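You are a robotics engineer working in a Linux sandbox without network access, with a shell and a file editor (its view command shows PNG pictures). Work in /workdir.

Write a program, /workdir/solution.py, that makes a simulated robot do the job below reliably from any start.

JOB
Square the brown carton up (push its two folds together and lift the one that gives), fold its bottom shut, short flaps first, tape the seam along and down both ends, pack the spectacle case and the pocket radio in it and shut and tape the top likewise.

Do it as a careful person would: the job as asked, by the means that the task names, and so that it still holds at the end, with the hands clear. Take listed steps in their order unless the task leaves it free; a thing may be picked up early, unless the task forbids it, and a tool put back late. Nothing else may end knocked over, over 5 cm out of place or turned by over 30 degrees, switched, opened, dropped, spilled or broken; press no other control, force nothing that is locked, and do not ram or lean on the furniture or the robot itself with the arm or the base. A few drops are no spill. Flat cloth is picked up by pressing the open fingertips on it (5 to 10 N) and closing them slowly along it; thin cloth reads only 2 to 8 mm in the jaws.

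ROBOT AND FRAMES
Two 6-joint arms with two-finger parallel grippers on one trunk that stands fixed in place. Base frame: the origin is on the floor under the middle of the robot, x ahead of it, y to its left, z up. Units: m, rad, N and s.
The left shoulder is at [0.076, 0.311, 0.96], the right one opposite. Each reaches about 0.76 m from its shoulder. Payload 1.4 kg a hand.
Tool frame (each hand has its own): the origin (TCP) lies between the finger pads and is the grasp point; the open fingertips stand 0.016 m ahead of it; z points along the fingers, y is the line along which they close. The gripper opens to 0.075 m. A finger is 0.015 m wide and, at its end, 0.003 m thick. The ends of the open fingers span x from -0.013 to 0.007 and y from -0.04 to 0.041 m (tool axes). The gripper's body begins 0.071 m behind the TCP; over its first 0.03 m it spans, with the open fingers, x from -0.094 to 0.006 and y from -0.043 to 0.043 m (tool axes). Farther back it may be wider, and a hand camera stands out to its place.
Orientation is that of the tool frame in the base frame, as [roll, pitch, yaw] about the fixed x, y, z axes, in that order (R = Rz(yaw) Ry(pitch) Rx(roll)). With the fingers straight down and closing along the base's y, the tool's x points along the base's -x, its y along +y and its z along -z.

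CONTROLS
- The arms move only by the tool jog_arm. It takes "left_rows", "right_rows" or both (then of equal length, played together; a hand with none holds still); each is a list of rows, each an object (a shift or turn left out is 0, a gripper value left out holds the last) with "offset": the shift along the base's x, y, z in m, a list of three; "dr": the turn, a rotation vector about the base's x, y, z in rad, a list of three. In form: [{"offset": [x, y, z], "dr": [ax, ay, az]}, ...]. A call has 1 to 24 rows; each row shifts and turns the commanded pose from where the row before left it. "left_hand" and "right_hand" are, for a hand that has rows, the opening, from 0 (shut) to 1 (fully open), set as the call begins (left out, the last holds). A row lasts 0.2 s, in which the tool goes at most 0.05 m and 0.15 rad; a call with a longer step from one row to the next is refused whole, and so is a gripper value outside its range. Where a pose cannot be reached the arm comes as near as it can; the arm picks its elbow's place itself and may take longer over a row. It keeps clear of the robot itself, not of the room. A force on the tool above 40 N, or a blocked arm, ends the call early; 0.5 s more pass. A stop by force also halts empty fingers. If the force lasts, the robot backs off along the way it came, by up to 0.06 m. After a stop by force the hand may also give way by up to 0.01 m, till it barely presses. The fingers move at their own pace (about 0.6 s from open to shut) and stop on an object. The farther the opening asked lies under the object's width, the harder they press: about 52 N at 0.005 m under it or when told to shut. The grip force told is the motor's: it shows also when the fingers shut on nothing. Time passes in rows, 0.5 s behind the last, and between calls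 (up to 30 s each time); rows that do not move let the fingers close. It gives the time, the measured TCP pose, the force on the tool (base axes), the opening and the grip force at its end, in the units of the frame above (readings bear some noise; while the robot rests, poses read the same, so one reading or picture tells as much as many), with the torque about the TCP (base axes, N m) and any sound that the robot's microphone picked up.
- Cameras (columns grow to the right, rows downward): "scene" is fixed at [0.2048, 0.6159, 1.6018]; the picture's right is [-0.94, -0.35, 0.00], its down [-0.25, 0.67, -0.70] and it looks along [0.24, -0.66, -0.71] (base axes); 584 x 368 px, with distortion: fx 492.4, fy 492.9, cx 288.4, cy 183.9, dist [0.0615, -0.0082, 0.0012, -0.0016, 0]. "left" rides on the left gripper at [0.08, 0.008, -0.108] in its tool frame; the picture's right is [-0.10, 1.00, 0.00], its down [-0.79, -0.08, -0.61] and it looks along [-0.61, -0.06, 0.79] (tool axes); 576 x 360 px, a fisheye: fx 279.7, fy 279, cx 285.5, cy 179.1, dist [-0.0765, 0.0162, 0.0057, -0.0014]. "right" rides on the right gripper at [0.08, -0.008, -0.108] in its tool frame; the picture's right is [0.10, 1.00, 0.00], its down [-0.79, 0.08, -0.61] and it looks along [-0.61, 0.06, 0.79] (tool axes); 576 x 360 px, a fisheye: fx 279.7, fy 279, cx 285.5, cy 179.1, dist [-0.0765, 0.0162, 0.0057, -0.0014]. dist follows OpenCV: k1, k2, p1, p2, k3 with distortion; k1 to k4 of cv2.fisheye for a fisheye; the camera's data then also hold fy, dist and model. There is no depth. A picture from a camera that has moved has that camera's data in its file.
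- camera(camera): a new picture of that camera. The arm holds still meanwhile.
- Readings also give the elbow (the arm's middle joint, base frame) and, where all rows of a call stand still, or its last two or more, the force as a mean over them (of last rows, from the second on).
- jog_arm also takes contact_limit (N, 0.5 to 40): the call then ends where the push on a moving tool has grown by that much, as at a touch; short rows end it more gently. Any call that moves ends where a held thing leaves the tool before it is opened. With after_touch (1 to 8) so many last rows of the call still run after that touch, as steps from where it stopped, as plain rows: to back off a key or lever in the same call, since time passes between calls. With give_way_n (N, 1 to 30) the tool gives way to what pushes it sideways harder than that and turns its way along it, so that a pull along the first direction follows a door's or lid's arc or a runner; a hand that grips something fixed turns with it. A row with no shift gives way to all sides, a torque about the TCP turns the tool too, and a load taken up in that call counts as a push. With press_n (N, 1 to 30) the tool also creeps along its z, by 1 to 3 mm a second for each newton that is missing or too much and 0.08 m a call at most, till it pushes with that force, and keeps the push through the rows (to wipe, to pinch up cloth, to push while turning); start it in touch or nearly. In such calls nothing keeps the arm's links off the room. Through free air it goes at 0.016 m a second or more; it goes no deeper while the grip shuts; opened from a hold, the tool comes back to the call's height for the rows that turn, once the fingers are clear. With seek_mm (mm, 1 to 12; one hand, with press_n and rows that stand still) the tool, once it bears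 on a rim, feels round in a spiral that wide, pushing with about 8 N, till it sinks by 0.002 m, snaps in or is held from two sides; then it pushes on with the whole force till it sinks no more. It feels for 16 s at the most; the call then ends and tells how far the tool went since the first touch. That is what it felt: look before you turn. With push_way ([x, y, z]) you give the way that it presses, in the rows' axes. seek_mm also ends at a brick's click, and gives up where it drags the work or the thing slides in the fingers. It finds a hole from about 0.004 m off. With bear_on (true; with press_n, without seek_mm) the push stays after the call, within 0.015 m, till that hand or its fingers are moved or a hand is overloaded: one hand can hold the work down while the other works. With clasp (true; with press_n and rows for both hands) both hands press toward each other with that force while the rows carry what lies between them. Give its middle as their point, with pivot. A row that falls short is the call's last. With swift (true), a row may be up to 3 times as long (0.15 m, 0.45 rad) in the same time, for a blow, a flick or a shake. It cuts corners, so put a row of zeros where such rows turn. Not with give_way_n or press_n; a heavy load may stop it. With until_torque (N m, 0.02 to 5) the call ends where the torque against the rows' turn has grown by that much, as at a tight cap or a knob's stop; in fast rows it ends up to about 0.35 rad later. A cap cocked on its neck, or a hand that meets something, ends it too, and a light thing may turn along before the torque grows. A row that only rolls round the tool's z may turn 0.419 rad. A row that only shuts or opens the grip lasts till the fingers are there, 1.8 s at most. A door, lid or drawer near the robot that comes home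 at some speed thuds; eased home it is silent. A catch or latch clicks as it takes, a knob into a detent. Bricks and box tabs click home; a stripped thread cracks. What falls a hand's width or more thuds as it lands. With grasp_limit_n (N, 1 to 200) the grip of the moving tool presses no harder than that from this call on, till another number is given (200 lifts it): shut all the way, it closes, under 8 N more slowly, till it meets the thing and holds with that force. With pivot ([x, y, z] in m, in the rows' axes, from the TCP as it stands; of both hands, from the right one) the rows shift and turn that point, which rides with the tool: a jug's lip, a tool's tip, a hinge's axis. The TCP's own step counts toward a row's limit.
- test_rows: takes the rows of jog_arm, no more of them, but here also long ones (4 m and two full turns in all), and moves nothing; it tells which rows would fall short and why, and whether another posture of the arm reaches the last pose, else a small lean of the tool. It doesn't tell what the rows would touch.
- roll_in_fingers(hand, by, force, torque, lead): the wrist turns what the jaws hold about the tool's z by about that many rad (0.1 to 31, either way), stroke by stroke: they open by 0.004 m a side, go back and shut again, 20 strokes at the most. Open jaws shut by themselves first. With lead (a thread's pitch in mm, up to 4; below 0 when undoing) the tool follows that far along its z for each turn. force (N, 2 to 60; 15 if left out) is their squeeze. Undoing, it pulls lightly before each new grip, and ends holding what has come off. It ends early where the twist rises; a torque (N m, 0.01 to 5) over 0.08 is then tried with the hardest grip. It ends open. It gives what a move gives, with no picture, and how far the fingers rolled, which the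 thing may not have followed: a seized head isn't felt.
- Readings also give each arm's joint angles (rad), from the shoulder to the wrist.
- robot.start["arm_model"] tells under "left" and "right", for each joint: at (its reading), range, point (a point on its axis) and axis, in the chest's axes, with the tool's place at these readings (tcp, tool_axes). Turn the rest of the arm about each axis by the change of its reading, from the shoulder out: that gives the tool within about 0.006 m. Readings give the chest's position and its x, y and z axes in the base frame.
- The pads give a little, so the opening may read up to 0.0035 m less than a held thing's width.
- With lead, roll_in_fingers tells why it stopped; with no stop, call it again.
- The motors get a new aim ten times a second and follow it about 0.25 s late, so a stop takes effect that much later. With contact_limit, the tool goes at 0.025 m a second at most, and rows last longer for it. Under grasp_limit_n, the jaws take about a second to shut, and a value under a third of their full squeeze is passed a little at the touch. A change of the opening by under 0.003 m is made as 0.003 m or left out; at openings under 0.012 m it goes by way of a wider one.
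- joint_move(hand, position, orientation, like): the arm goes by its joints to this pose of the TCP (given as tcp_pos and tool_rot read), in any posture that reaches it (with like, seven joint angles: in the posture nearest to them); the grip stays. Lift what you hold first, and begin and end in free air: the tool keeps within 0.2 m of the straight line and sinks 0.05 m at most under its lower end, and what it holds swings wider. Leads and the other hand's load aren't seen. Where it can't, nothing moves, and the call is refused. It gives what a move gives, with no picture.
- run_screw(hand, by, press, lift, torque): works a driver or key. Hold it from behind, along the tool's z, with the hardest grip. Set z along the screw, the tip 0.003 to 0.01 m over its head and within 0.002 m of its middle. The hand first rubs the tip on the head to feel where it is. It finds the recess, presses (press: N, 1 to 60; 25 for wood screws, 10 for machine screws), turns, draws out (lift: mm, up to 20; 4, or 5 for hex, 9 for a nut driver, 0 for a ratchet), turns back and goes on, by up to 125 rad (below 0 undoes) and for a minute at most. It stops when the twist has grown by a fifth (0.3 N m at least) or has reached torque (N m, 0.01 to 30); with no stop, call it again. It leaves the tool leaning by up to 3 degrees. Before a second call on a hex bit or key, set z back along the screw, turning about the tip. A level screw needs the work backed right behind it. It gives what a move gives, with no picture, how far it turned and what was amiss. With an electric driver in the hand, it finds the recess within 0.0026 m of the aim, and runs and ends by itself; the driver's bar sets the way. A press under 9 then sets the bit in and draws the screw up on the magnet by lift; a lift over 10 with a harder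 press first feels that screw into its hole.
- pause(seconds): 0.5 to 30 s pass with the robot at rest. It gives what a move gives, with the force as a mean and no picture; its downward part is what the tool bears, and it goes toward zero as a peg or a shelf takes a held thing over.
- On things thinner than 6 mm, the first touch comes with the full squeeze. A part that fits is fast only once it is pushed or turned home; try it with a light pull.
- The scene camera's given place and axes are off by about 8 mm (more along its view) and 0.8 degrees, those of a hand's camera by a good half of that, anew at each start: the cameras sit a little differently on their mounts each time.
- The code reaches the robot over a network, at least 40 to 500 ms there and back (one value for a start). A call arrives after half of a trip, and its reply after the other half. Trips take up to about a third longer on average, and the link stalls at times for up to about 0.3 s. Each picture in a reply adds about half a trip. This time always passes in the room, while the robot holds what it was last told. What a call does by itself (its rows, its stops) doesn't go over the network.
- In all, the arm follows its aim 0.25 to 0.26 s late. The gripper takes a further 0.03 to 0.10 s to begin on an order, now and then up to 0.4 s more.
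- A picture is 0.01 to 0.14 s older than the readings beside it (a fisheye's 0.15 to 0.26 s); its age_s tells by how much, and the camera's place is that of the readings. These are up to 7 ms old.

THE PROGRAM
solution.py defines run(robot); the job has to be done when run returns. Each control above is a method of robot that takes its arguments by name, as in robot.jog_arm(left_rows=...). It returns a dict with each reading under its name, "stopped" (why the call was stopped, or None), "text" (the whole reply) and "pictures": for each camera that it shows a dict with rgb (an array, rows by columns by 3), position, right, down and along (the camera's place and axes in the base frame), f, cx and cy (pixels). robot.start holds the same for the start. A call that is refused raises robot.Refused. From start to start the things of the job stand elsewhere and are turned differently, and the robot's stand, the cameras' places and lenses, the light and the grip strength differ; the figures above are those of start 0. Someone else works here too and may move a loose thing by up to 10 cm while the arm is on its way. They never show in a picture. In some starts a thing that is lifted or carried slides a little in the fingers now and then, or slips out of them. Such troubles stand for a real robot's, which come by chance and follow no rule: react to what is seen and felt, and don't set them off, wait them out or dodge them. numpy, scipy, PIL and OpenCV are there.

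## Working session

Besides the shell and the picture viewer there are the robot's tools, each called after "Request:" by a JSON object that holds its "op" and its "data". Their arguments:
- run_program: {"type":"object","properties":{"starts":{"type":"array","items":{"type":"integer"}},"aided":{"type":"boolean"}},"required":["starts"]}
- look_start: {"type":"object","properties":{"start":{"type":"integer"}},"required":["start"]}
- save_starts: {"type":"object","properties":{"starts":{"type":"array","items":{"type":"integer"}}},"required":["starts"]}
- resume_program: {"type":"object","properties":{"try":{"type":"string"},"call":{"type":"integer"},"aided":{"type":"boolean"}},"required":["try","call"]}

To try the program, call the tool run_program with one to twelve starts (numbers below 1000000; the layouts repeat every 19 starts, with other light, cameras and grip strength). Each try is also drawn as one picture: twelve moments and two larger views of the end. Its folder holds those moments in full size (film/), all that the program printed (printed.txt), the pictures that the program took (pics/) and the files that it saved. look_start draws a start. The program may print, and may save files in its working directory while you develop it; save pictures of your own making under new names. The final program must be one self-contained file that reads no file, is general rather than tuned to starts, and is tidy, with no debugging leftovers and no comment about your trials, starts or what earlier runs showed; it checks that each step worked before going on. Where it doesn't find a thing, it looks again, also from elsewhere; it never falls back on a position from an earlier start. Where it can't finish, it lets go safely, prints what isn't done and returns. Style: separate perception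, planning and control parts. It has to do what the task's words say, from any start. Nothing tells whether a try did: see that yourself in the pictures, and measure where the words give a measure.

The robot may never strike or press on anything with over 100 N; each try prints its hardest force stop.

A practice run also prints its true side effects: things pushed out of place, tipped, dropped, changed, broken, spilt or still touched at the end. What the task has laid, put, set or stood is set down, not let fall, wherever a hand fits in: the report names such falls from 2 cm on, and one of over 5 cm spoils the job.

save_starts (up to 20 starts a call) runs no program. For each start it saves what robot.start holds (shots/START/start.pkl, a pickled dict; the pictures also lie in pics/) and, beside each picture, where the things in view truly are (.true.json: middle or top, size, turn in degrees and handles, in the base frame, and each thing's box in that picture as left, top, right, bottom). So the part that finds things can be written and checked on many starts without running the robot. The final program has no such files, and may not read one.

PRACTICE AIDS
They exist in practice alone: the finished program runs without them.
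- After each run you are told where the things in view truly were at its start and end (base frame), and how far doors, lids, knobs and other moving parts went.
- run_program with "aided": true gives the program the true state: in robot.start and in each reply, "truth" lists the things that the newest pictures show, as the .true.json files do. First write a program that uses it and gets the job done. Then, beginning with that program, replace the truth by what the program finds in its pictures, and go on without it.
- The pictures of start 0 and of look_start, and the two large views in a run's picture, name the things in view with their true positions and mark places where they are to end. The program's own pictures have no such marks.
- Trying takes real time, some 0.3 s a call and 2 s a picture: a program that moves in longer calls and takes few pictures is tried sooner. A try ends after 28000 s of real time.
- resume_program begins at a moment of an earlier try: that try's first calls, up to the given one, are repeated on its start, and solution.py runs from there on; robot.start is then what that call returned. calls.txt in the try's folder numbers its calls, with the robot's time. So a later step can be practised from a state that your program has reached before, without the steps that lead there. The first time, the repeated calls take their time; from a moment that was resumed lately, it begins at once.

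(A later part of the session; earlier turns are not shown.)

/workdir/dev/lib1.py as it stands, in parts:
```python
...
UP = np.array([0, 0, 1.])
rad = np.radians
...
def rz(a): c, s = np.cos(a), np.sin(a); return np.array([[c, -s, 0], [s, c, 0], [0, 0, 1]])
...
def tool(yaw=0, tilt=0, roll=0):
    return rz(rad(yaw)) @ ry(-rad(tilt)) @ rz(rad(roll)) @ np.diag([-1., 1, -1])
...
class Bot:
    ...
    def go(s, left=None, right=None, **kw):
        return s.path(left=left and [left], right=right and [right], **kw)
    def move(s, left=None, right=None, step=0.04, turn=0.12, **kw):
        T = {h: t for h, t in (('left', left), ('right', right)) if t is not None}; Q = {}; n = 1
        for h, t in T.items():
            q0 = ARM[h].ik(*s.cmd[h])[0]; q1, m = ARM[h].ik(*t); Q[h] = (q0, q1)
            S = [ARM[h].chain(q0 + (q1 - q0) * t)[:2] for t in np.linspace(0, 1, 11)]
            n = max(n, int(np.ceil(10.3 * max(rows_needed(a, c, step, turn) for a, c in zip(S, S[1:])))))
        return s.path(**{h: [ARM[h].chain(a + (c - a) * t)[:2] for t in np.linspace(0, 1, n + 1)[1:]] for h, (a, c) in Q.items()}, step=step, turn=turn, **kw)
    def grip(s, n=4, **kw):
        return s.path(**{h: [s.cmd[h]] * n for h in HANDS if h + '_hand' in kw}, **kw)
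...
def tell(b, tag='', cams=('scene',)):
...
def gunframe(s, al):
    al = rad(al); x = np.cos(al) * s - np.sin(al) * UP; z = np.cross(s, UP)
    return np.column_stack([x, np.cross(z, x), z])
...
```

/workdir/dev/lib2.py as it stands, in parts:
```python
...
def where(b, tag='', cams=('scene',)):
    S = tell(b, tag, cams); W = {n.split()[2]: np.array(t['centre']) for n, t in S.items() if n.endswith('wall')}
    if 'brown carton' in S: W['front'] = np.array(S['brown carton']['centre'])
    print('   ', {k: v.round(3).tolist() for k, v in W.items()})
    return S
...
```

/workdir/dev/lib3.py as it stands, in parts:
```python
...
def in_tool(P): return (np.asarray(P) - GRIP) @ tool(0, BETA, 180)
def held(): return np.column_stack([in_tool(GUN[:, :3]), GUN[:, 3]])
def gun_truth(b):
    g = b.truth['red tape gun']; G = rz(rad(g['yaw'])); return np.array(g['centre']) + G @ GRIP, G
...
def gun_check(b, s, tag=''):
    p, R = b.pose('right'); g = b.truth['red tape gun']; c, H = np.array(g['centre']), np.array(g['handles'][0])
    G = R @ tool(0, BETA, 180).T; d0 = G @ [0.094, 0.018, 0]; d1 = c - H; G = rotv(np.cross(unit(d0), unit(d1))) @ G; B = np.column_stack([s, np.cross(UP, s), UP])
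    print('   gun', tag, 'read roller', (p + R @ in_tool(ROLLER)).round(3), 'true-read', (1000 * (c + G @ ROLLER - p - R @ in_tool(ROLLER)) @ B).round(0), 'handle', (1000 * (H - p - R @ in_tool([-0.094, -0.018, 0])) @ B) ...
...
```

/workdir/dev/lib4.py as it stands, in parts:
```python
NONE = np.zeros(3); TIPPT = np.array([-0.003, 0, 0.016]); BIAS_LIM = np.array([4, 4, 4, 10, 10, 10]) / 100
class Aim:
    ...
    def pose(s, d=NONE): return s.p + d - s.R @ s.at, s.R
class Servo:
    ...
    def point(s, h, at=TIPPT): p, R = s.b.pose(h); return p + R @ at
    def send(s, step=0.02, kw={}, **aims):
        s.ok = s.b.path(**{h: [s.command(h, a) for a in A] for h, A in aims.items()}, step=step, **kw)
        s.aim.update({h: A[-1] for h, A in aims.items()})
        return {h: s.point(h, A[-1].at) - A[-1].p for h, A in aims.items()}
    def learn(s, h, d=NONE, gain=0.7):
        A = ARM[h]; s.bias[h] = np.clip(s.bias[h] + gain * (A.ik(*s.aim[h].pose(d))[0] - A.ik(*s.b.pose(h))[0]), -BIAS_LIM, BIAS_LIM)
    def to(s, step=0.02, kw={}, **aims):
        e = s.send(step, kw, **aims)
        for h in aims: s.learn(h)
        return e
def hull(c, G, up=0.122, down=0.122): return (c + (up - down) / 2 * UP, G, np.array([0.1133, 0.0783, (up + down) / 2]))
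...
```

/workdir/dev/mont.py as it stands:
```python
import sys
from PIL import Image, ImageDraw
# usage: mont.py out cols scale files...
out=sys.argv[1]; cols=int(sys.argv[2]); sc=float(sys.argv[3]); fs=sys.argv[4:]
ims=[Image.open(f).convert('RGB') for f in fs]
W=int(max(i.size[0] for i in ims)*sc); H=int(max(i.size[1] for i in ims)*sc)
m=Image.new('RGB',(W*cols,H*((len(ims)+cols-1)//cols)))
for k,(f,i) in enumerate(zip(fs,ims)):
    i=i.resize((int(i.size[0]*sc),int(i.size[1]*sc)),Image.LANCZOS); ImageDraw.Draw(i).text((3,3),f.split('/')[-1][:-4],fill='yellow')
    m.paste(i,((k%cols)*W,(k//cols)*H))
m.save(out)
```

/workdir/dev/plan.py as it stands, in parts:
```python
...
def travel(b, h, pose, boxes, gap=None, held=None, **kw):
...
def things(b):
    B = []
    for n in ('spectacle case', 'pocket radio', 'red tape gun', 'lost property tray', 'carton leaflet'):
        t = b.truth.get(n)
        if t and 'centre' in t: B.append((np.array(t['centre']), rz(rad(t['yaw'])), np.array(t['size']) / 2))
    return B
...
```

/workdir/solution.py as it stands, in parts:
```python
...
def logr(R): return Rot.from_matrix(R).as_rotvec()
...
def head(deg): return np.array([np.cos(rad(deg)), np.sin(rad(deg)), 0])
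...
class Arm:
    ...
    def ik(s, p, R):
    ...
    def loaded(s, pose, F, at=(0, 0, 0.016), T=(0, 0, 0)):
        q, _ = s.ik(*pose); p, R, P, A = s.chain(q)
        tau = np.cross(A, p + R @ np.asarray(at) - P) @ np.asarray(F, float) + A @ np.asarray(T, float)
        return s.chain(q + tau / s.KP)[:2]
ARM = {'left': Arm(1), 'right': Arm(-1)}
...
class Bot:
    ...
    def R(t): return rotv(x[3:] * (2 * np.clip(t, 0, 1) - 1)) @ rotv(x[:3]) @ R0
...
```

```bash
cd /workdir/dev; cat e11.py; echo ------; cat e15.py; echo ------; cat e16.py; echo ------; cat e21.py; echo -----; cat mk.sh sim.py; tail -30 ../runs/039_start11/calls.txt
```

```text
def flat(b):
    c = b.truth['brown carton']; C = np.array(c['centre']); C[2] = TABLE; u = head(c['yaw']); return C - 0.11 * u, c['yaw']
def drag(b, A1, y1):
    A0, y0 = flat(b)
    RL, RR = tool(-35, 25), tool(0, 25)
    def at(t, z, F):
        A = A0 + (A1 - A0) * t; u = head(y0 + (y1 - y0) * t)
        return L(tipped(A + 0.06 * u + z * UP, RL), -F * UP), Rr(tipped(A + 0.30 * u + z * UP, RR), -F * UP)
    b.move(*at(0, 0.06, 0), left_hand=0, right_hand=0); b.go(*at(0, 0.01, 6), step=0.015)
    P = [at(t, 0.01, 6) for t in np.linspace(0, 1, 10)]; b.path([p[0] for p in P], [p[1] for p in P])
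    b.go(*at(1, 0.06, 0), step=0.02); tell(b, 'off')

def angle(b):
    r = b.r.camera(camera='scene'); b.note(r)
    a = [180 - t['now'] if 'back' in t['name'] else t['now'] for t in r['truth'] if t['name'].endswith('wall')]
    return a[0] if a else -1

TIP = np.array([[x, y, 0.016] for x in (-0.013, 0.007) for y in (-0.003, 0.003)])
def corner(P, inward, f, xt, yt, off):
    """pose with the tip's lowest corner at P's height and its leading corner over P"""
    hd = np.cos(rad(off)) * f + np.sin(rad(off)) * inward; side = np.cos(rad(off)) * inward - np.sin(rad(off)) * f
    z = -UP * np.cos(rad(xt)) + hd * np.sin(rad(xt)); x = -hd * np.cos(rad(xt)) - UP * np.sin(rad(xt))
    R = frame(z * np.cos(rad(yt)) + side * np.sin(rad(yt)), x=x); T = TIP @ R.T; lead = T[np.argmax(T @ inward + 0.3 * T[:, 2])]
    return P - np.array([lead[0], lead[1], T[:, 2].min()]), R

def sweep(b, at, AA, **kw):
    P = [at(a) for a in AA]; return b.path([p[0] for p in P], [p[1] for p in P], **kw)
def square(b, slide=0.12):
    A, yaw = flat(b); u = head(yaw); f = np.cross(UP, u); B = A + 0.22 * u
    def fold(a): return B + 0.15 * (np.cos(rad(a)) * u + np.sin(rad(a)) * UP)
    def Lp(d, z, a=0): return corner(A - d * u + z * UP, u, f, 5, np.interp(a, [20, 90], [33, 42]), 10)
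    def Rp(d, z, a=0):
        t = np.clip((a - 15) / 30, 0, 1)
        return corner(fold(a) + d * u + (z - 0.005 * min(1, a / 10)) * UP, -u, f, 28 + 4 * t, 15 + 27 * t, 30 * (1 - t))
    b.move(Lp(0.018, 0.03), Rp(0.018, 0.03), left_hand=0, right_hand=0)
    b.go(L(Lp(0.018, 0), -3 * UP), Rr(Rp(0.018, 0), -3 * UP), step=0.012)
    b.go(L(Lp(0.0, 0), 6 * u - 3 * UP), Rr(Rp(0.0, 0), -6 * u - 3 * UP), step=0.008)
    def at(a):
        F = np.interp(a, [0, 12, 25, 45], [20, 20, 11, 6])
        return L(Lp(0, 0, a), F * u - 3 * UP), Rr(Rp(0, 0.002, a), F * unit(A + 0.08 * u - fold(a)))
    b.go(*at(2), step=0.01); sweep(b, at, np.linspace(2, 14, 8)); sweep(b, at, np.linspace(16, 45, 14)); tell(b, '45')
    sweep(b, lambda a: (L(Lp(0, 0, 30), 2 * u - 3 * UP), Rp(0.004 + 0.02 * (45 - a) / 30, 0.002, a)), np.linspace(42, 14, 8))
    def ramp(a, out=0, up=0):
        t = rad(np.interp(a, [12, 95, 125], [28, 0, -5])); R = frame(-UP * np.cos(t) - u * np.sin(t) + 0.3 * f, x=u)
        return fold(a) + (out + 0.002) * u + (0.0066 + up) * UP - R @ np.array([-0.031, 0, -0.001]), R
    b.go(right=Rp(0.035, 0.03, 14), step=0.02)
    b.move(right=ramp(12, 0.025, 0.01)); b.go(right=ramp(12, 0.02), step=0.01)
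    def at2(a, z=0, more=0):
        F = np.interp(a, [12, 45, 90, 110, 125], [8, 4, 3, 1, 0]); V = np.interp(a, [12, 30, 70, 90, 125], [0, 1, 3, 4, 5])
        return L(Lp(np.interp(a, [100, 135], [0, 0.085]), z, a), (F + 1 + more) * u - 3 * (z == 0) * UP), Rr(ramp(a), -F * u - V * UP)
    b.go(*at2(12), step=0.01); sweep(b, at2, np.linspace(14, 88, 20)); tell(b, '88')
    P = []
    for t in range(12):
        A = A + slide * u / 12; B = A + 0.22 * u; P.append(at2(90, 0.01, 2))
    b.path([p[0] for p in P], [p[1] for p in P]); tell(b, 'slid')
    A = A + u * np.dot(b.pose('left')[0] - Lp(0, 0.01, 90)[0], u); B = A + 0.22 * u; print('A', A, flat(b))
    sweep(b, lambda a: at2(a, 0.01), np.linspace(92, 140, 16)); tell(b, 'top'); b.go(left=Lp(0.13, 0.16, 90)); b.note(b.r.pause(seconds=4))
    b.path(right=[Rr(ramp(a), -1 * UP) for a in np.linspace(135, 110, 6)] + [ramp(a, (110 - a) * 0.0007, (110 - a) * 0.0007) for a in np.linspace(106, 70, 8)]); tell(b, 'rest')
def clasp(c, psi, phi, d, F, gam=58):
    u = head(psi); f = np.cross(UP, u); e = np.cos(rad(phi)) * f - np.sin(rad(phi)) * UP; g = rad(gam)
    RL = frame(np.sin(g) * u + np.cos(g) * e, x=np.sin(g) * e - np.cos(g) * u)
    RR = frame(-0.65 * u + 0.6 * f - 0.55 * UP, x=-f - UP)
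    return L(tipped(c - (0.117 + d) * u, RL), F * u), Rr(tipped(c + (0.115 + d) * u, RR), -F * u)
def turn(b, c0, psi0, c1, psi1, F=6):
    pl, pr = clasp(c0, psi0, 40, 0.03, 0)
    b.move(pl, (pr[0] + 0.08 * UP + 0.03 * head(psi0), pr[1]), left_hand=0.8, right_hand=0); b.go(pl, pr, step=0.02)
    b.go(*clasp(c0, psi0, 40, 0, F), step=0.008); tell(b, 'clasped')
    def at(t):
        c = c0 + (c1 - c0) * np.clip(t * 2, 0, 1); c[2] = np.interp(t, [0, 0.3, 0.85, 1], [c0[2], TABLE + 0.165, TABLE + 0.165, c1[2] + 0.02])
        return clasp(c, np.interp(t, [0.05, 0.4], [psi0, psi1]), np.interp(t, [0.25, 0.85], [40, 130]), 0, F)
    sweep(b, at, np.linspace(0, 1, 41)); tell(b, 'turned'); b.show()
    b.go(*clasp(c1 - 0.005 * UP, psi1, 130, 0, F), step=0.008); b.go(*clasp(c1, psi1, 130, 0.03, 0), step=0.008); tell(b, 'set')
def run(robot):
    b = Bot(robot)
    A, y = flat(b); M = A + 0.185 * head(y); M[0] = 0.43; M[1] += 0.015
    drag(b, M - 0.185 * head(-90), -90)
    square(b)
    A, y = flat(b); c = A + 0.11 * head(y) + 0.078 * UP
    turn(b, c, y, np.array([0.45, -0.14, TABLE + 0.122]), -62)
------
def track(b, at, AA, per=3, gain=0.8, bias=None, say=None, **kw):
    """at(a) -> {hand: (pose, force)}; integral action in joint space between calls"""
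    bias = bias or {h: np.zeros(6) for h in HANDS}
    for a0, a1 in zip(AA, AA[1:]):
        P = {}
        for a in np.linspace(a0, a1, per + 1)[1:]:
            for h, (pose, F) in at(a).items():
                P.setdefault(h, []).append(ARM[h].chain(ARM[h].ik(*ARM[h].loaded(pose, F))[0] + bias[h])[:2])
        ok = b.path(**P, step=0.02, **kw); o = []
        for h, (pose, F) in at(a1).items():
            m = b.pose(h); e = ARM[h].ik(*pose)[0] - ARM[h].ik(*m)[0]
            bias[h] = np.clip(bias[h] + gain * e, -np.array([4, 4, 4, 10, 10, 10]) / 100, np.array([4, 4, 4, 10, 10, 10]) / 100)
            o += [h[0], (1000 * (m[0] + 0.016 * m[1][:, 2] - pose[0] - 0.016 * pose[1][:, 2])).round(0), b.last[h + '_force']]
        print('  a=%.0f' % a1, *o)
        if say and a1 in say: tell(b, '%.0f' % a1)
        if not ok: return None
    return bias
def fold_pair(b, c, G, kl, kr, top, ang0):
    AA = np.linspace(0, top, 5); R = {}
    def rr(a): return np.interp(a, [0, 60, 135], [0.06, 0.06, 0.052])
    for h, k in (('left', kl), ('right', kr)):
        out = np.array(OUT[k], float); wall = (c - G @ out * (0.5 - 0.012), G, np.array([0.5, 0.5, 0.5]))
        R[h] = choose2(h, [flap_point(c, G, k, a, rr(a), lift=0.004)[0] for a in AA], [carton_boxes(c, G, {**ang0, kl: a, kr: a}) + things(b) + [wall] for a in AA])
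    for h, k in (('left', kl), ('right', kr)):
        travel(b, h, tipat(flap_point(c, G, k, 0, rr(0), lift=0.03)[0], R[h](0)), carton_boxes(c, G, ang0) + things(b), gap=0)
    def at(a):
        o = {}
        for h, k in (('left', kl), ('right', kr)):
            P, n = flap_point(c, G, k, max(a, 0), rr(a), lift=0.003 + 0.001 * max(0, -a))
            o[h] = tipat(P, R[h](a / top)), -np.interp(a, [-5, 5, 30], [0, 1.5, 3]) * n
        return o
    bias = track(b, at, [-27, -20, -8, 0, 8, 16, 25, 35, 45, 55, 65, 75, 85, 95, 105, 115, 125, top], say=(0, 25, 45, 65, 85, 105, 125, top))
    b.note(b.r.pause(seconds=5)); tell(b, 'held', ('scene', 'left', 'right'))
    b.path(**{h: [(at(a)[h][0][0] + 0.012 * UP, R[h](a / top)) for a in np.linspace(top, 60, 10)] for h in HANDS}); tell(b, 'released')
    b.note(b.r.pause(seconds=5)); tell(b, '5s', ('scene', 'left', 'right'))
def run(robot):
    b = Bot(robot); tell(b)
    c, G = np.array([0.4215, -0.101, 0.856]), rz(rad(-61))
    fold_pair(b, c, G, 'L', 'R', 135, {})
------
def fold_long(b, c, G, top=92, off=0.018):
    AA = np.linspace(0, top, 4); R = {}; ang0 = {'L': 90, 'R': 86}; job = (('left', 'F', -off), ('right', 'N', off))
    def rr(a): return 0.06
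    for h, k, side in job:
        wall = (c - G[:, 0] * np.sign(side) * (0.5 - 0.005), G, np.array([0.5, 0.5, 0.5]))
        R[h] = choose2(h, [flap_point(c, G, k, a, rr(a), side, lift=0.004)[0] for a in AA], [carton_boxes(c, G, {**ang0, 'N': a, 'F': a}) + things(b) + [wall] for a in AA])
    b.go(*[(b.cmd[h][0] + 0.04 * UP, b.cmd[h][1]) for h in HANDS])
    for h, k, side in job:
        travel(b, h, tipat(flap_point(c, G, k, 0, rr(0), side, lift=0.03)[0], R[h](0)), carton_boxes(c, G, ang0) + things(b), gap=0)
    def at(a):
        o = {}
        for h, k, side in job:
            P, n = flap_point(c, G, k, max(a, 0), rr(a), side, lift=0.003 + 0.001 * max(0, -a))
            o[h] = tipat(P, R[h](a / top)), -np.interp(a, [-5, 5, 30], [0, 2, 4.5]) * n
        return o
    bias = track(b, at, [-27, -20, -8, 0, 8, 16, 25, 35, 45, 55, 65, 75, 85, top], say=(0, 16, 25, 35, 45, 65, 85, top))
    b.note(b.r.pause(seconds=8)); tell(b, 'held', ('scene', 'left', 'right'))
    b.path(**{h: [(at(a)[h][0][0] + 0.012 * UP, R[h](a / top)) for a in np.linspace(top, 30, 10)] for h in HANDS}); tell(b, 'released')
    b.note(b.r.pause(seconds=5)); tell(b, '5s', ('scene', 'left', 'right'))
def run(robot):
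    b = Bot(robot); tell(b)
    c, G = np.array([0.421, -0.099, 0.856]), rz(rad(-61))
    fold_long(b, c, G)
------
VERB = True; BETA = 10
def run(robot):
    b = Bot(robot); tell(b)
    c0, c = np.array([0.416, -0.103, 0.856]), np.array([0.45, -0.14, 0.856]); G = rz(rad(-48)); s = G[:, 0]; top = c + 0.049 * UP; box_ = [hull(c, G)]
    b.go(*[(b.cmd[h][0] - 0.04 * b.cmd[h][1][:, 2], b.cmd[h][1]) for h in HANDS])
    slide(b, c0, -56, c, -48); where(b, 'slid')
    fetch_gun(b, box_); del b.truth['red tape gun']
    RL = tool(-48, 50); S = Servo(b); H = top - 0.03 * s
    travel(b, 'left', Aim(H + 0.07 * UP, RL).pose(), box_ + things(b), gap=0.05)
    for z in (0.045, 0.03, 0.02, 0.01): S.to(left=[Aim(H + z * UP, RL, -np.interp(z, [0, 0.01, 0.035], [13, 8, 0]) * UP)] * 2)
    for k in range(2): e = S.send(left=[Aim(H, RL, -18 * UP)] * 3)['left']; S.learn('left', e[2] * UP); H = H + e[2] * UP
    print(H, S.bias['left'].tolist()); where(b, 'hold', ('scene', 'left'))
    travel(b, 'right', gun_at(top + 0.175 * s - 0.01 * UP, s, 80)[0], box_ + things(b), held=held()); tell(b, 'near', ('scene', 'left'))
-----
#!/bin/bash
cat "$@" > /workdir/solution.py
# dry run with a fake robot that follows its commands: prints margins only
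import sys,glob
exec(open('/workdir/solution.py').read())
class Fake:
    def __init__(s,n):
        s.start=pickle.load(open(f'/workdir/shots/{n}/start.pkl','rb')); T={}
        for f in glob.glob(f'/workdir/shots/{n}/pics/*.true.json'):
            for t in json.load(open(f))['things']: T[t['name']]=t
        s.start['truth']=list(T.values()); s.start['stopped']=None; s.now=dict(s.start)
    def jog_arm(s,**kw):
        s.now=dict(s.now)
        for h in ('left','right'):
            p=np.array(s.now[h+'_tcp_pos']); R=Rot.from_euler('xyz',s.now[h+'_tool_rot'])
            for r in kw.get(h+'_rows',[]): p=p+r['offset']; R=Rot.from_rotvec(r['dr'])*R
            s.now[h+'_tcp_pos']=p; s.now[h+'_tool_rot']=R.as_euler('xyz')
        return s.now
    def __getattr__(s,k): return lambda **kw: s.now
run(Fake(int(sys.argv[1])))
172 310.9 s jog_arm
173 311.2 s camera
174 314.3 s jog_arm
175 316.0 s jog_arm
176 317.8 s jog_arm
177 319.0 s jog_arm
178 321.7 s jog_arm
179 322.9 s jog_arm
180 324.6 s jog_arm
181 326.2 s jog_arm
182 326.5 s camera
183 326.9 s camera
184 332.6 s jog_arm
185 334.1 s jog_arm
186 335.7 s jog_arm
187 337.6 s jog_arm
188 339.6 s jog_arm
189 345.5 s jog_arm
190 346.9 s jog_arm
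191 348.3 s jog_arm
192 349.9 s jog_arm
193 351.3 s jog_arm
194 354.0 s jog_arm
195 357.4 s jog_arm
196 357.7 s camera
197 358.1 s camera
198 364.0 s jog_arm
199 365.2 s jog_arm
200 365.5 s camera
201 365.9 s camera
```

```bash
cd /workdir; cat runs/039_start11/printed.txt | cut -c1-220 | tail -40; ls runs/039_start11 runs/039_start11/pics; sed -n 160,172p runs/039_start11/calls.txt; cat dev/e19.py dev/e20.py
```

```text
[] t=290 c=[0.35, -0.143, 0.856] yaw=-56.0 tilt=90 fbf=53 kbf=53 rbf=89 lbf=91 lw=87 ktf=2 F [-1.5, -0.6, 0.2] [0.6, -0.1, 0.1]
choose left margin [0.6  0.63 0.65] clear [1.7 1.8 1.7] z [ 0.2  -0.74 -0.64] [ 0.2  -0.74 -0.64] x [ 0.75  0.53 -0.38] [ 0.75  0.53 -0.38]
choose right margin [0.46 0.45 0.44] clear [1.6 1.4 1.2] z [ 0.16  0.87 -0.47] [ 0.15  0.88 -0.46] x [-0.85 -0.12 -0.51] [-0.86 -0.11 -0.49]
  slide half 0.1132 [4. 0. 5.] [-2. -2.  3.]
  slide half 0.1130 [1. 0. 0.] [1. 0. 1.]
  slide half 0.1130 [-0.  1. -3.] [-0.  1.  1.]
  slide half 0.1136 [-3.  2. -2.] [-2. -0.  0.]
  slide half 0.1139 [-1.  0. -1.] [-1.  0.  1.]
[slid] t=311 c=[0.388, -0.186, 0.856] yaw=-48.0 tilt=90 lw=87 lbf=91 rbf=89 fbf=53 kbf=53 F [-0.2, -0.3, -0.3] [6.2, -2.6, -0.8]
    {'left': [0.372, -0.053, 0.856], 'back': [0.506, -0.087, 0.856], 'front': [0.388, -0.186, 0.856]}
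[turned] t=326 c=[0.388, -0.186, 0.856] yaw=-48.0 tilt=90 lw=87 lbf=91 fbf=53 kbf=53 rbf=89 F [1.0, 0.5, -0.9] [5.9, -2.8, 0.1]
grasp right p [ 0.4891 -0.51    0.7601] err [ 1. -0.  4.] [ 0. -0.  0.] F [-1.2, 1.3, -0.1] gap 0.0218
STOP stopped in row 7 (left hand): the arm was blocked (hand on something outside); the command []
STOP stopped in row 11 (left hand): the arm was blocked (hand on something outside); the comman []
[ 0.4299 -0.1177  0.9274] [-0.004024524619484548, -0.026735841757089308, 0.021765620355543858, 0.032751945122515974, -0.002149472248283242, 0.0011319153283100545]
[hold] t=357 c=[0.394, -0.194, 0.856] yaw=-48.0 tilt=90 lbf=91 kbf=75 fbf=77 lw=88 rbf=89 F [0.3, 0.8, 2.6] [0.1, 0.0, -3.2]
    {'left': [0.377, -0.061, 0.856], 'back': [0.511, -0.094, 0.856], 'right': [0.528, -0.227, 0.856], 'front': [0.394, -0.194, 0.856]}
[near] t=365 c=[0.394, -0.194, 0.856] yaw=-48.0 tilt=90 lbf=91 kbf=75 fbf=77 lw=88 rbf=89 F [0.4, -0.4, 3.3] [2.4, -1.2, -3.6]
runs/039_start11:
calls.txt
film
film.png
pics
printed.txt
solution.py

runs/039_start11/pics:
198_right.json
198_right.png
199_scene.json
199_scene.png
212_scene.json
212_scene.png
221_scene.json
221_scene.png
222_right.json
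222_right.png
236_scene.json
236_scene.png
237_left.json
237_left.png
240_scene.json
240_scene.png
241_left.json
241_left.png
160 289.9 s camera
161 290.3 s camera
162 291.4 s jog_arm
163 295.0 s jog_arm
164 299.6 s jog_arm
165 300.7 s jog_arm
166 301.9 s jog_arm
167 303.5 s jog_arm
168 304.8 s jog_arm
169 306.2 s jog_arm
170 307.6 s jog_arm
171 308.9 s jog_arm
172 310.9 s jog_arm
VERB = True
def run(robot):
    b = Bot(robot); tell(b)
    c, G = np.array([0.4095, -0.101, 0.865]), rz(rad(-56)); s = G[:, 0]; top = c + 0.049 * UP; g = Gun(b, s); O = np.zeros(3)
    def P(u, z): return top + (0.1133 + u) * s + z * UP
    for k in range(4): g.step([(P(0.037, -0.045), 80 - 5 * k, O)] * 2)
    g.step([(P(0.027, -0.045), 65, O), (P(0.018, -0.045), 65, O)])
    for F in (2.5, 4): g.step([(P(0.012, -0.045), 65, -F * s)] * 3, feel=s)
    for z in (-0.03, -0.015, -0.003): g.step([(P(0.012, z), 65, -3.5 * s)] * 3, feel=s)
    tell(b, 'wall', ('scene',)); gun_check(b, s)
    g.step([(P(0.014, 0.01), 62, -1 * s), (P(0.014, 0.02), 58, O)]); g.step([(P(0.005, 0.025), 52, O), (P(-0.005, 0.022), 45, O)]); g.step([(P(-0.012, 0.016), 45, O)] * 2)
    tell(b, 'over', ('scene', 'left'))
    for u in (-0.015, -0.03, -0.05, -0.07): g.step([(P(u, 0.012), 45, -4 * UP)] * 3, feel=UP)
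    tell(b, 'top', ('scene', 'left'))
    for al in (55, 65, 75, 85, 95): g.step([(P(-0.07 - (al - 45) * 0.0003, 0.012), al, -4 * UP)] * 3, feel=UP)
    tell(b, 'tilt', ('scene', 'left'))
    for z in (0.02, 0.035, 0.05): g.step([(P(-0.085, z), 85, O)] * 2)
    tell(b, 'lift', ('scene', 'left'))
def run(robot):
    b = Bot(robot)
    c, G = np.array([0.397, -0.091, 0.858]), rz(rad(-61)); s = G[:, 0]; box_ = [(c, G, np.array([0.115, 0.08, 0.125]))]
    H = np.array([0.49, -0.51, 0.765]); R3 = rz(rad(70)) @ tool(0, BETA, 180)
    travel(b, 'right', (H + 0.1 * UP, R3), box_, held=held()); b.go(right=(H + 0.015 * UP, R3)); b.grip(right_hand=1); b.go(right=(H + 0.12 * UP, R3))
    for cp in ([0.44, -0.42, 0.93], [0.42, -0.34, 1.02]):
        b.move(right=b.look('right', np.array(cp), c + 0.11 * s + 0.06 * UP)); tell(b, '', ('right',))
    b.go(left=(b.cmd['left'][0] + 0.15 * UP, b.cmd['left'][1])); tell(b, '', ('scene', 'right', 'left'))
    print([k for k in b.truth])
```

View /workdir/runs/039_start11/film.png

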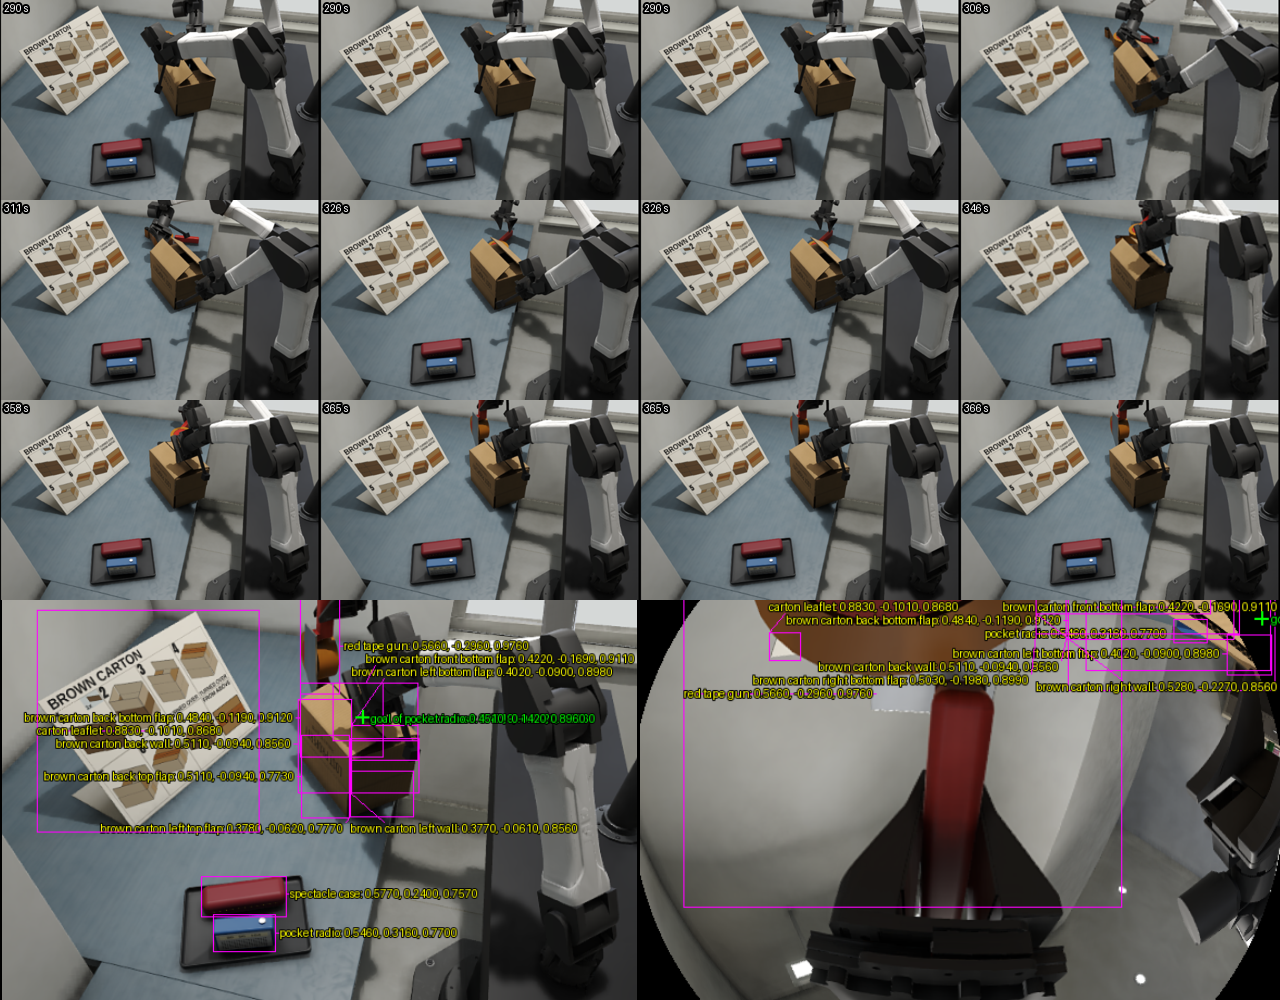

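```bash
cd /workdir; tail -42 runs/039_start11/calls.txt | head -3; wc -l runs/039_start11/calls.txt; python dev/mont.py pics/a.png 2 1.3 runs/039_start11/pics/236_scene.png runs/039_start11/pics/237_left.png runs/039_start11/pics/240_scene.png runs/039_start11/pics/241_left.png
```

```text
160 289.9 s camera
161 290.3 s camera
162 291.4 s jog_arm
201 runs/039_start11/calls.txt
```

View /workdir/pics/a.png

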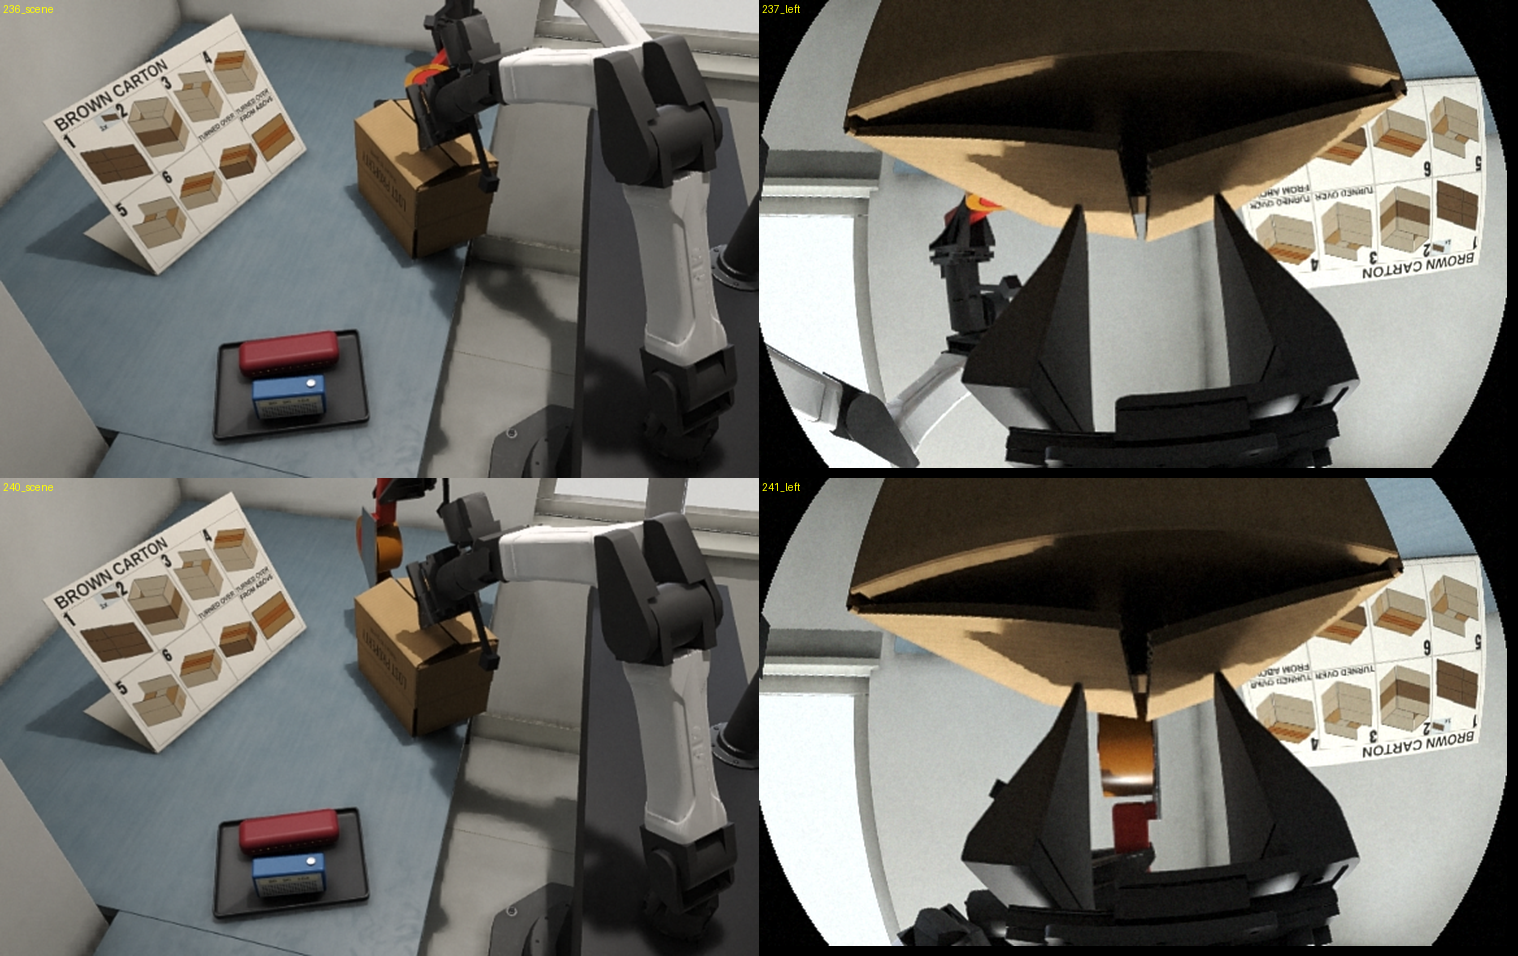

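```bash
cd /workdir/dev; cat > lib5.py <<'EOF'
BETA = 10
def regrasp(b):
    tell(b, 'turned', ('scene', 'right')); H, G = gun_truth(b); R3 = G @ tool(0, BETA, 180)
    b.move(right=(H + 0.08 * UP, R3)); b.go(right=(H, R3), step=0.02); b.grip(right_hand=0)
    b.go(right=(H + 0.12 * UP, R3), step=0.02); del b.truth['red tape gun']
class Tape:
    def __init__(s, b, top, psi):
        s.b, s.top, s.G, s.psi = b, np.array(top), rz(rad(psi)), psi; s.u = s.G[:, 0]; s.S = Servo(b); s.S.load['right'] = (5, in_tool([0.01, 0, 0])); s.shift = np.zeros(3)
    def aim(s, u, z, al, Fu=0, Fz=0):
        return Aim(s.top + u * s.u + z * UP + s.shift, gunframe(s.u, al) @ tool(0, BETA, 180), Fu * s.u + Fz * UP, in_tool(ROLLER))
    def step(s, pts, feel=None, left=None, step=0.01, tag=''):
        kw = {'left': left} if left else {}
        e = s.S.send(step=step, right=[s.aim(*p) for p in pts], **kw)['right']; d = NONE
        if feel is not None: d = feel * (e @ feel); s.shift = s.shift + feel * np.clip(e @ feel, -0.008, 0.008)
        s.S.learn('right', d); r = (s.S.point('right', in_tool(ROLLER)) - s.top) @ s.G
        print('  g', tag, 'al', pts[-1][2], 'at', (1000 * r).round(0), 'e', (1000 * e @ s.G).round(0), 'F', ((s.b.last['right_force'] + 5 * UP) @ s.G).round(0), 'L', (1000 * (s.S.point('left') - s.top) @ s.G).round(0), (s.b.last['left_force'] @ s.G).round(0))
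EOF
cat > e22.py <<'EOF'
VERB = True
def run(robot):
    b = Bot(robot); regrasp(b)
    c = np.array([0.447, -0.137, 0.856]); T = Tape(b, c + 0.049 * UP, -48); s = T.u; top = T.top; box_ = [hull(c, T.G)]; S = T.S
    RL = tool(-48, 50); H = top - 0.025 * s
    travel(b, 'left', Aim(H + 0.07 * UP, RL).pose(), box_ + things(b), gap=0.05)
    for z, F in ((0.055, 0), (0.045, 1), (0.035, 3), (0.025, 5), (0.015, 7), (0.007, 9)):
        e = S.to(step=0.007, left=[Aim(H + z * UP, RL, -F * UP)] * 2); print(z, (1000 * e['left'] @ T.G).round(0), b.last['left_force'])
    for F in (12, 15):
        e = S.send(step=0.007, left=[Aim(H, RL, -F * UP)] * 2)['left']; S.learn('left', e[2] * UP); H = H + e[2] * UP; print(F, (1000 * e @ T.G).round(0), b.last['left_force'])
    where(b, 'hold', ('scene', 'left'))
    travel(b, 'right', T.aim(0.175, -0.01, 80).pose(), box_ + things(b), held=held())
    for u, z in ((0.17, -0.02), (0.155, -0.045), (0.145, -0.045), (0.135, -0.045)): T.step([(u, z, 80)] * 2, step=0.02)
    where(b, 'near', ('scene', 'left')); gun_check(b, s)
    LA = lambda f: [Aim(H, RL, -15 * UP + f * s)] * 2
    for F in (2, 4, 6.5): T.step([(0.1253, -0.045, 80, -F)] * 2, feel=s, left=LA(F / 2), step=0.007)
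    where(b, 'wall', ('scene', 'left'))
    for z in (-0.035, -0.022, -0.01): T.step([(0.1253, z, 80, -6.5, 2)] * 2, feel=s)
    where(b, 'up', ('scene', 'left'))
EOF
./mk.sh lib1.py lib2.py plan.py lib3.py lib4.py lib5.py e22.py; python sim.py 11 | grep -a -i -E "margin|error|route"
```

```text
LOW MARGIN {'right': -0.48}
LOW MARGIN {'right': -0.48}
LOW MARGIN {'right': -0.48}
LOW MARGIN {'right': -0.48}
LOW MARGIN {'right': -0.4}
```

Request:
{"op": "resume_program", "data": {"try": "039_start11", "call": 183, "aided": true}}

```text
start 11: the program ran to its end; ended at 401 s after 37 calls; force stops 0; side effects: carton back bottom is still touched; carton front bottom is still touched; tape gun is still touched; picture: runs/040_start11/film.png
truly, at the start (base frame, m): brown carton middle [0.494, -0.051, 0.737], turned -87.0 degrees; spectacle case middle [0.577, 0.24, 0.757], turned 114.0 degrees; brown carton inside top [0.455, -0.053, 0.813], turned -87.0 degrees; pocket radio middle [0.546, 0.316, 0.77], turned -160.0 degrees; brown carton back bottom flap middle [0.418, -0.205, 0.746], turned to 0.0 degrees (shut 90.0, open 0.0); red tape gun middle [0.56, -0.484, 0.764], turned 4.0 degrees; brown carton back wall middle [0.502, -0.201, 0.746], turned to 178.0 degrees (shut 90.0, open 0.0); brown carton back top flap middle [0.586, -0.197, 0.746], turned to 0.0 degrees (shut 90.0, open 0.0)
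truly, at the end (base frame, m): brown carton middle [0.381, -0.173, 0.856], turned -44.0 degrees; spectacle case middle [0.577, 0.24, 0.757], turned 114.0 degrees; brown carton inside top [0.435, -0.118, 0.896], turned -44.0 degrees; pocket radio middle [0.546, 0.316, 0.77], turned -160.0 degrees; brown carton left bottom flap middle [0.383, -0.07, 0.898], turned to 90.8 degrees (shut 90.0, open 0.0); brown carton front bottom flap middle [0.408, -0.145, 0.902], turned to 90.3 degrees (shut 90.0, open 0.0); brown carton back bottom flap middle [0.466, -0.095, 0.902], turned to 90.3 degrees (shut 90.0, open 0.0); brown carton left wall middle [0.357, -0.042, 0.856], turned to 87.4 degrees (shut 90.0, open 0.0); red tape gun middle [0.517, -0.195, 1.063], turned -23.0 degrees; brown carton back wall middle [0.493, -0.067, 0.856], turned to 92.6 degrees (shut 90.0, open 0.0); brown carton left top flap middle [0.357, -0.042, 0.777], turned to 1.1 degrees (shut 90.0, open 0.0); brown carton right wall middle [0.517, -0.198, 0.856], turned to 87.4 degrees (shut 90.0, open 0.0); brown carton back top flap middle [0.492, -0.068, 0.773], turned to 0.7 degrees (shut 90.0, open 0.0); lost property tray middle [0.562, 0.277, 0.742], turned 112.0 degrees
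truly, parts that move: brown carton back bottom flap turns from 90 (shut) to 0 (open) degrees: 0 at the start, 0 to 90.3 on the way, 90.3 at the end; brown carton back wall turns from 90 (shut) to 0 (open) degrees: 178 at the start, 92.1 to 178 on the way, 92.6 at the end; brown carton back top flap turns from 90 (shut) to 0 (open) degrees: 0 at the start, 0 to 1.9 on the way, 0.7 at the end; brown carton front bottom flap turns from 90 (shut) to 0 (open) degrees: 53.1 at the start, 53 to 90.3 on the way, 90.3 at the end; brown carton right bottom flap turns from 90 (shut) to 0 (open) degrees: 88.8 at the start, 88.8 to 90 on the way, 90 at the end; brown carton left bottom flap turns from 90 (shut) to 0 (open) degrees: 90.9 at the start, 90.8 to 90.9 on the way, 90.8 at the end; brown carton left wall turns from 90 (shut) to 0 (open) degrees: 87.4 at the start, 87.4 to 87.9 on the way, 87.4 at the end; brown carton right wall turns from 90 (shut) to 0 (open) degrees: 87.4 at the start, 87.4 to 87.9 on the way, 87.4 at the end
21.  1. 31.] [-0.2, -0.2, 2.7]
STOP stopped in row 23 (left hand): the arm was blocked (hand on something outside); the comman []
15 [ 1. -1. -7.] [-0.8, 1.1, 2.7]
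[hold] t=367 c=[0.395, -0.193, 0.856] yaw=-48.0 tilt=90 lbf=91 fbf=74 kbf=75 lw=88 rbf=89 F [-0.8, 1.1, 2.7] [0.3, -0.3, -4.1]
    {'left': [0.379, -0.061, 0.856], 'back': [0.513, -0.094, 0.856], 'right': [0.53, -0.226, 0.856], 'front': [0.395, -0.193, 0.856]}
  g  al 80 at [188.  15. -36.] e [ 18.  15. -16.] F [1. 0. 1.] L [-25.  -1.  24.] [-1. -1.  2.]
  g  al 80 at [169.  13. -62.] e [ 14.  13. -17.] F [3. 3. 1.] L [-25.  -1.  24.] [-1. -1.  4.]
  g  al 80 at [164.  12. -58.] e [ 19.  12. -13.] F [0. 1. 1.] L [-26.  -1.  24.] [-1. -1.  2.]
  g  al 80 at [159.  11. -55.] e [ 24.  11. -10.] F [2. 0. 0.] L [-26.  -1.  24.] [-1. -0.  3.]
[near] t=380 c=[0.395, -0.193, 0.856] yaw=-48.0 tilt=90 lbf=91 fbf=74 kbf=75 lw=88 rbf=89 F [-1.0, 0.5, 3.2] [1.7, -1.6, -4.9]
    {'left': [0.379, -0.061, 0.856], 'back': [0.513, -0.094, 0.856], 'right': [0.53, -0.226, 0.856], 'front': [0.395, -0.193, 0.856]}
   gun  read roller [ 0.562 -0.248  0.85 ] true-read [-3.  3.  0.] handle [-0.  5.  0.] -33.0 94
STOP stopped in row 21 (left hand): the arm was blocked (hand on something outside); the comman []
  g  al 80 at [128. -15. -87.] e [  3. -15. -42.] F [1. 0. 2.] L [-22.  -1.  26.] [-0.  1.  3.]
STOP stopped in row 20 (left hand): the arm was blocked (hand on something outside); the comman []
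  g  al 80 at [126.  -7. -43.] e [-2. -7.  2.] F [1. 0. 2.] L [-25.  -1.  25.] [-2.  0.  2.]
SOUND heard rip
  g  al 80 at [104.  17. -25.] e [-22.  17.  20.] F [6. 1. 1.] L [-49.  -3.   4.] [-3. -1. 18.]
[wall] t=396 c=[0.381, -0.173, 0.856] yaw=-44.0 tilt=90 lbf=91 fbf=90 kbf=90 lw=87 rbf=90 F [-2.5, 1.6, 17.5] [4.2, -3.7, -4.1]
    {'left': [0.357, -0.042, 0.856], 'back': [0.493, -0.067, 0.856], 'right': [0.517, -0.198, 0.856], 'front': [0.381, -0.173, 0.856]}
SOUND heard rip
  g  al 80 at [104.  21.  -7.] e [-14.  21.  28.] F [5. 2. 1.] L [-49.  -3.   4.] [-3. -2. 17.]
SOUND heard rip
  g  al 80 at [102.  16.  -1.] e [-8. 16. 21.] F [ 3. -0.  2.] L [-49.  -3.   4.] [-3. -1. 18.]
  g  al 80 at [77. 15. 10.] e [-26.  15.  20.] F [3. 2. 3.] L [-49.  -2.   4.] [-2.  0. 17.]
[up] t=400 c=[0.381, -0.173, 0.856] yaw=-44.0 tilt=90 lbf=91 fbf=90 kbf=90 lw=87 F [-1.2, 1.9, 16.8] [3.4, -1.3, -1.6]
    {'left': [0.357, -0.042, 0.856], 'back': [0.493, -0.067, 0.856], 'right': [0.517, -0.198, 0.856], 'front': [0.381, -0.173, 0.856]}
```

```bash
cd /workdir; head -20 runs/040_start11/printed.txt | cut -c1-250; grep -n "STOP" -m1 runs/040_start11/printed.txt; ls runs/040_start11/pics | grep png
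```

```text
[turned] t=327 c=[0.388, -0.186, 0.856] yaw=-48.0 tilt=90 lw=87 lbf=91 fbf=53 kbf=53 rbf=89 F [0.8, 0.1, -0.6] [0.5, -0.5, -0.8]
0.055 [-1. -1.  5.] [0.1, 0.1, 0.7]
0.045 [-0.  1.  3.] [1.4, -1.0, 1.6]
0.035 [-0.  0. -2.] [-1.2, 1.4, 2.5]
0.025 [-1. -1. -0.] [-0.4, 0.5, 6.2]
0.015 [ 1.  2. -0.] [2.3, -2.2, 7.9]
0.007 [2. 0. 0.] [-0.4, 0.9, 9.1]
STOP stopped in row 6 (left hand): the arm was blocked (hand on something outside); the command []
12 [21.  1. 31.] [-0.2, -0.2, 2.7]
STOP stopped in row 23 (left hand): the arm was blocked (hand on something outside); the comman []
15 [ 1. -1. -7.] [-0.8, 1.1, 2.7]
[hold] t=367 c=[0.395, -0.193, 0.856] yaw=-48.0 tilt=90 lbf=91 fbf=74 kbf=75 lw=88 rbf=89 F [-0.8, 1.1, 2.7] [0.3, -0.3, -4.1]
    {'left': [0.379, -0.061, 0.856], 'back': [0.513, -0.094, 0.856], 'right': [0.53, -0.226, 0.856], 'front': [0.395, -0.193, 0.856]}
  g  al 80 at [188.  15. -36.] e [ 18.  15. -16.] F [1. 0. 1.] L [-25.  -1.  24.] [-1. -1.  2.]
  g  al 80 at [169.  13. -62.] e [ 14.  13. -17.] F [3. 3. 1.] L [-25.  -1.  24.] [-1. -1.  4.]
  g  al 80 at [164.  12. -58.] e [ 19.  12. -13.] F [0. 1. 1.] L [-26.  -1.  24.] [-1. -1.  2.]
  g  al 80 at [159.  11. -55.] e [ 24.  11. -10.] F [2. 0. 0.] L [-26.  -1.  24.] [-1. -0.  3.]
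[near] t=380 c=[0.395, -0.193, 0.856] yaw=-48.0 tilt=90 lbf=91 fbf=74 kbf=75 lw=88 rbf=89 F [-1.0, 0.5, 3.2] [1.7, -1.6, -4.9]
    {'left': [0.379, -0.061, 0.856], 'back': [0.513, -0.094, 0.856], 'right': [0.53, -0.226, 0.856], 'front': [0.395, -0.193, 0.856]}
   gun  read roller [ 0.562 -0.248  0.85 ] true-read [-3.  3.  0.] handle [-0.  5.  0.] -33.0 94
8:STOP stopped in row 6 (left hand): the arm was blocked (hand on something outside); the command []
224_right.png
225_scene.png
226_right.png
244_scene.png
245_left.png
252_scene.png
253_left.png
257_scene.png
258_left.png
262_scene.png
263_left.png
```

```bash
cd /workdir/dev; cat > t1.py <<'EOF'
exec(open('/workdir/solution.py').read())
c = np.array([0.447, -0.137, 0.856]); s=head(-48); top=c+0.049*UP; RL = tool(-48, 50); H = top - 0.025 * s; A=ARM['left']
for F,f in ((9,0),(10.5,0),(12,0),(13,0),(15,0),(15,1),(15,2),(15,3.25)):
    a=Aim(H,RL,-F*UP+f*s); p,R=A.loaded(a.pose(),a.F,a.at); q0=A.ik(*a.pose())[0]; q1=A.ik(p,R)[0]
    print(F,f,'off',np.linalg.norm(p-a.pose()[0]).round(3),'rot',np.linalg.norm(logr(R@RL.T)).round(3),(q1-q0).round(3))
EOF
python t1.py; grep -rah "blocked" ../runs/*/printed.txt | cut -c1-330 | sort | uniq -c | head -20
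```

```text
9 0 off 0.084 rot 0.259 [ 0.     0.061  0.046  0.153 -0.001  0.   ]
10.5 0 off 0.097 rot 0.303 [ 0.     0.071  0.053  0.178 -0.001  0.   ]
12 0 off 0.11 rot 0.346 [ 0.     0.081  0.061  0.204 -0.001  0.   ]
13 0 off 0.119 rot 0.375 [ 0.     0.088  0.066  0.221 -0.001  0.   ]
15 0 off 0.137 rot 0.432 [ 0.     0.101  0.076  0.255 -0.001  0.   ]
15 1 off 0.131 rot 0.408 [ 0.     0.1    0.073  0.235 -0.001 -0.   ]
15 2 off 0.125 rot 0.385 [ 0.     0.1    0.069  0.216 -0.001 -0.   ]
15 3.25 off 0.117 rot 0.355 [ 0.     0.099  0.065  0.191 -0.001  0.   ]
      1 STOP stopped in row 11 (left hand): the arm was blocked (hand on something outside); the comman []
      1 STOP stopped in row 2 (left hand): the arm was blocked (hand on something outside); the command []
      1 STOP stopped in row 20 (left hand): the arm was blocked (hand on something outside); the comman []
      1 STOP stopped in row 21 (left hand): the arm was blocked (hand on something outside); the comman []
      1 STOP stopped in row 23 (left hand): the arm was blocked (hand on something outside); the comman []
      1 STOP stopped in row 3 (left hand): the arm was blocked (hand on something outside); the command []
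      1 STOP stopped in row 6 (left hand): the arm was blocked (hand on something outside); the command []
      2 STOP stopped in row 6 (right hand): the arm was blocked (hand on something outside); the commanded pose is now the measured one []
      1 STOP stopped in row 7 (left hand): the arm was blocked (hand on something outside); the command []
```

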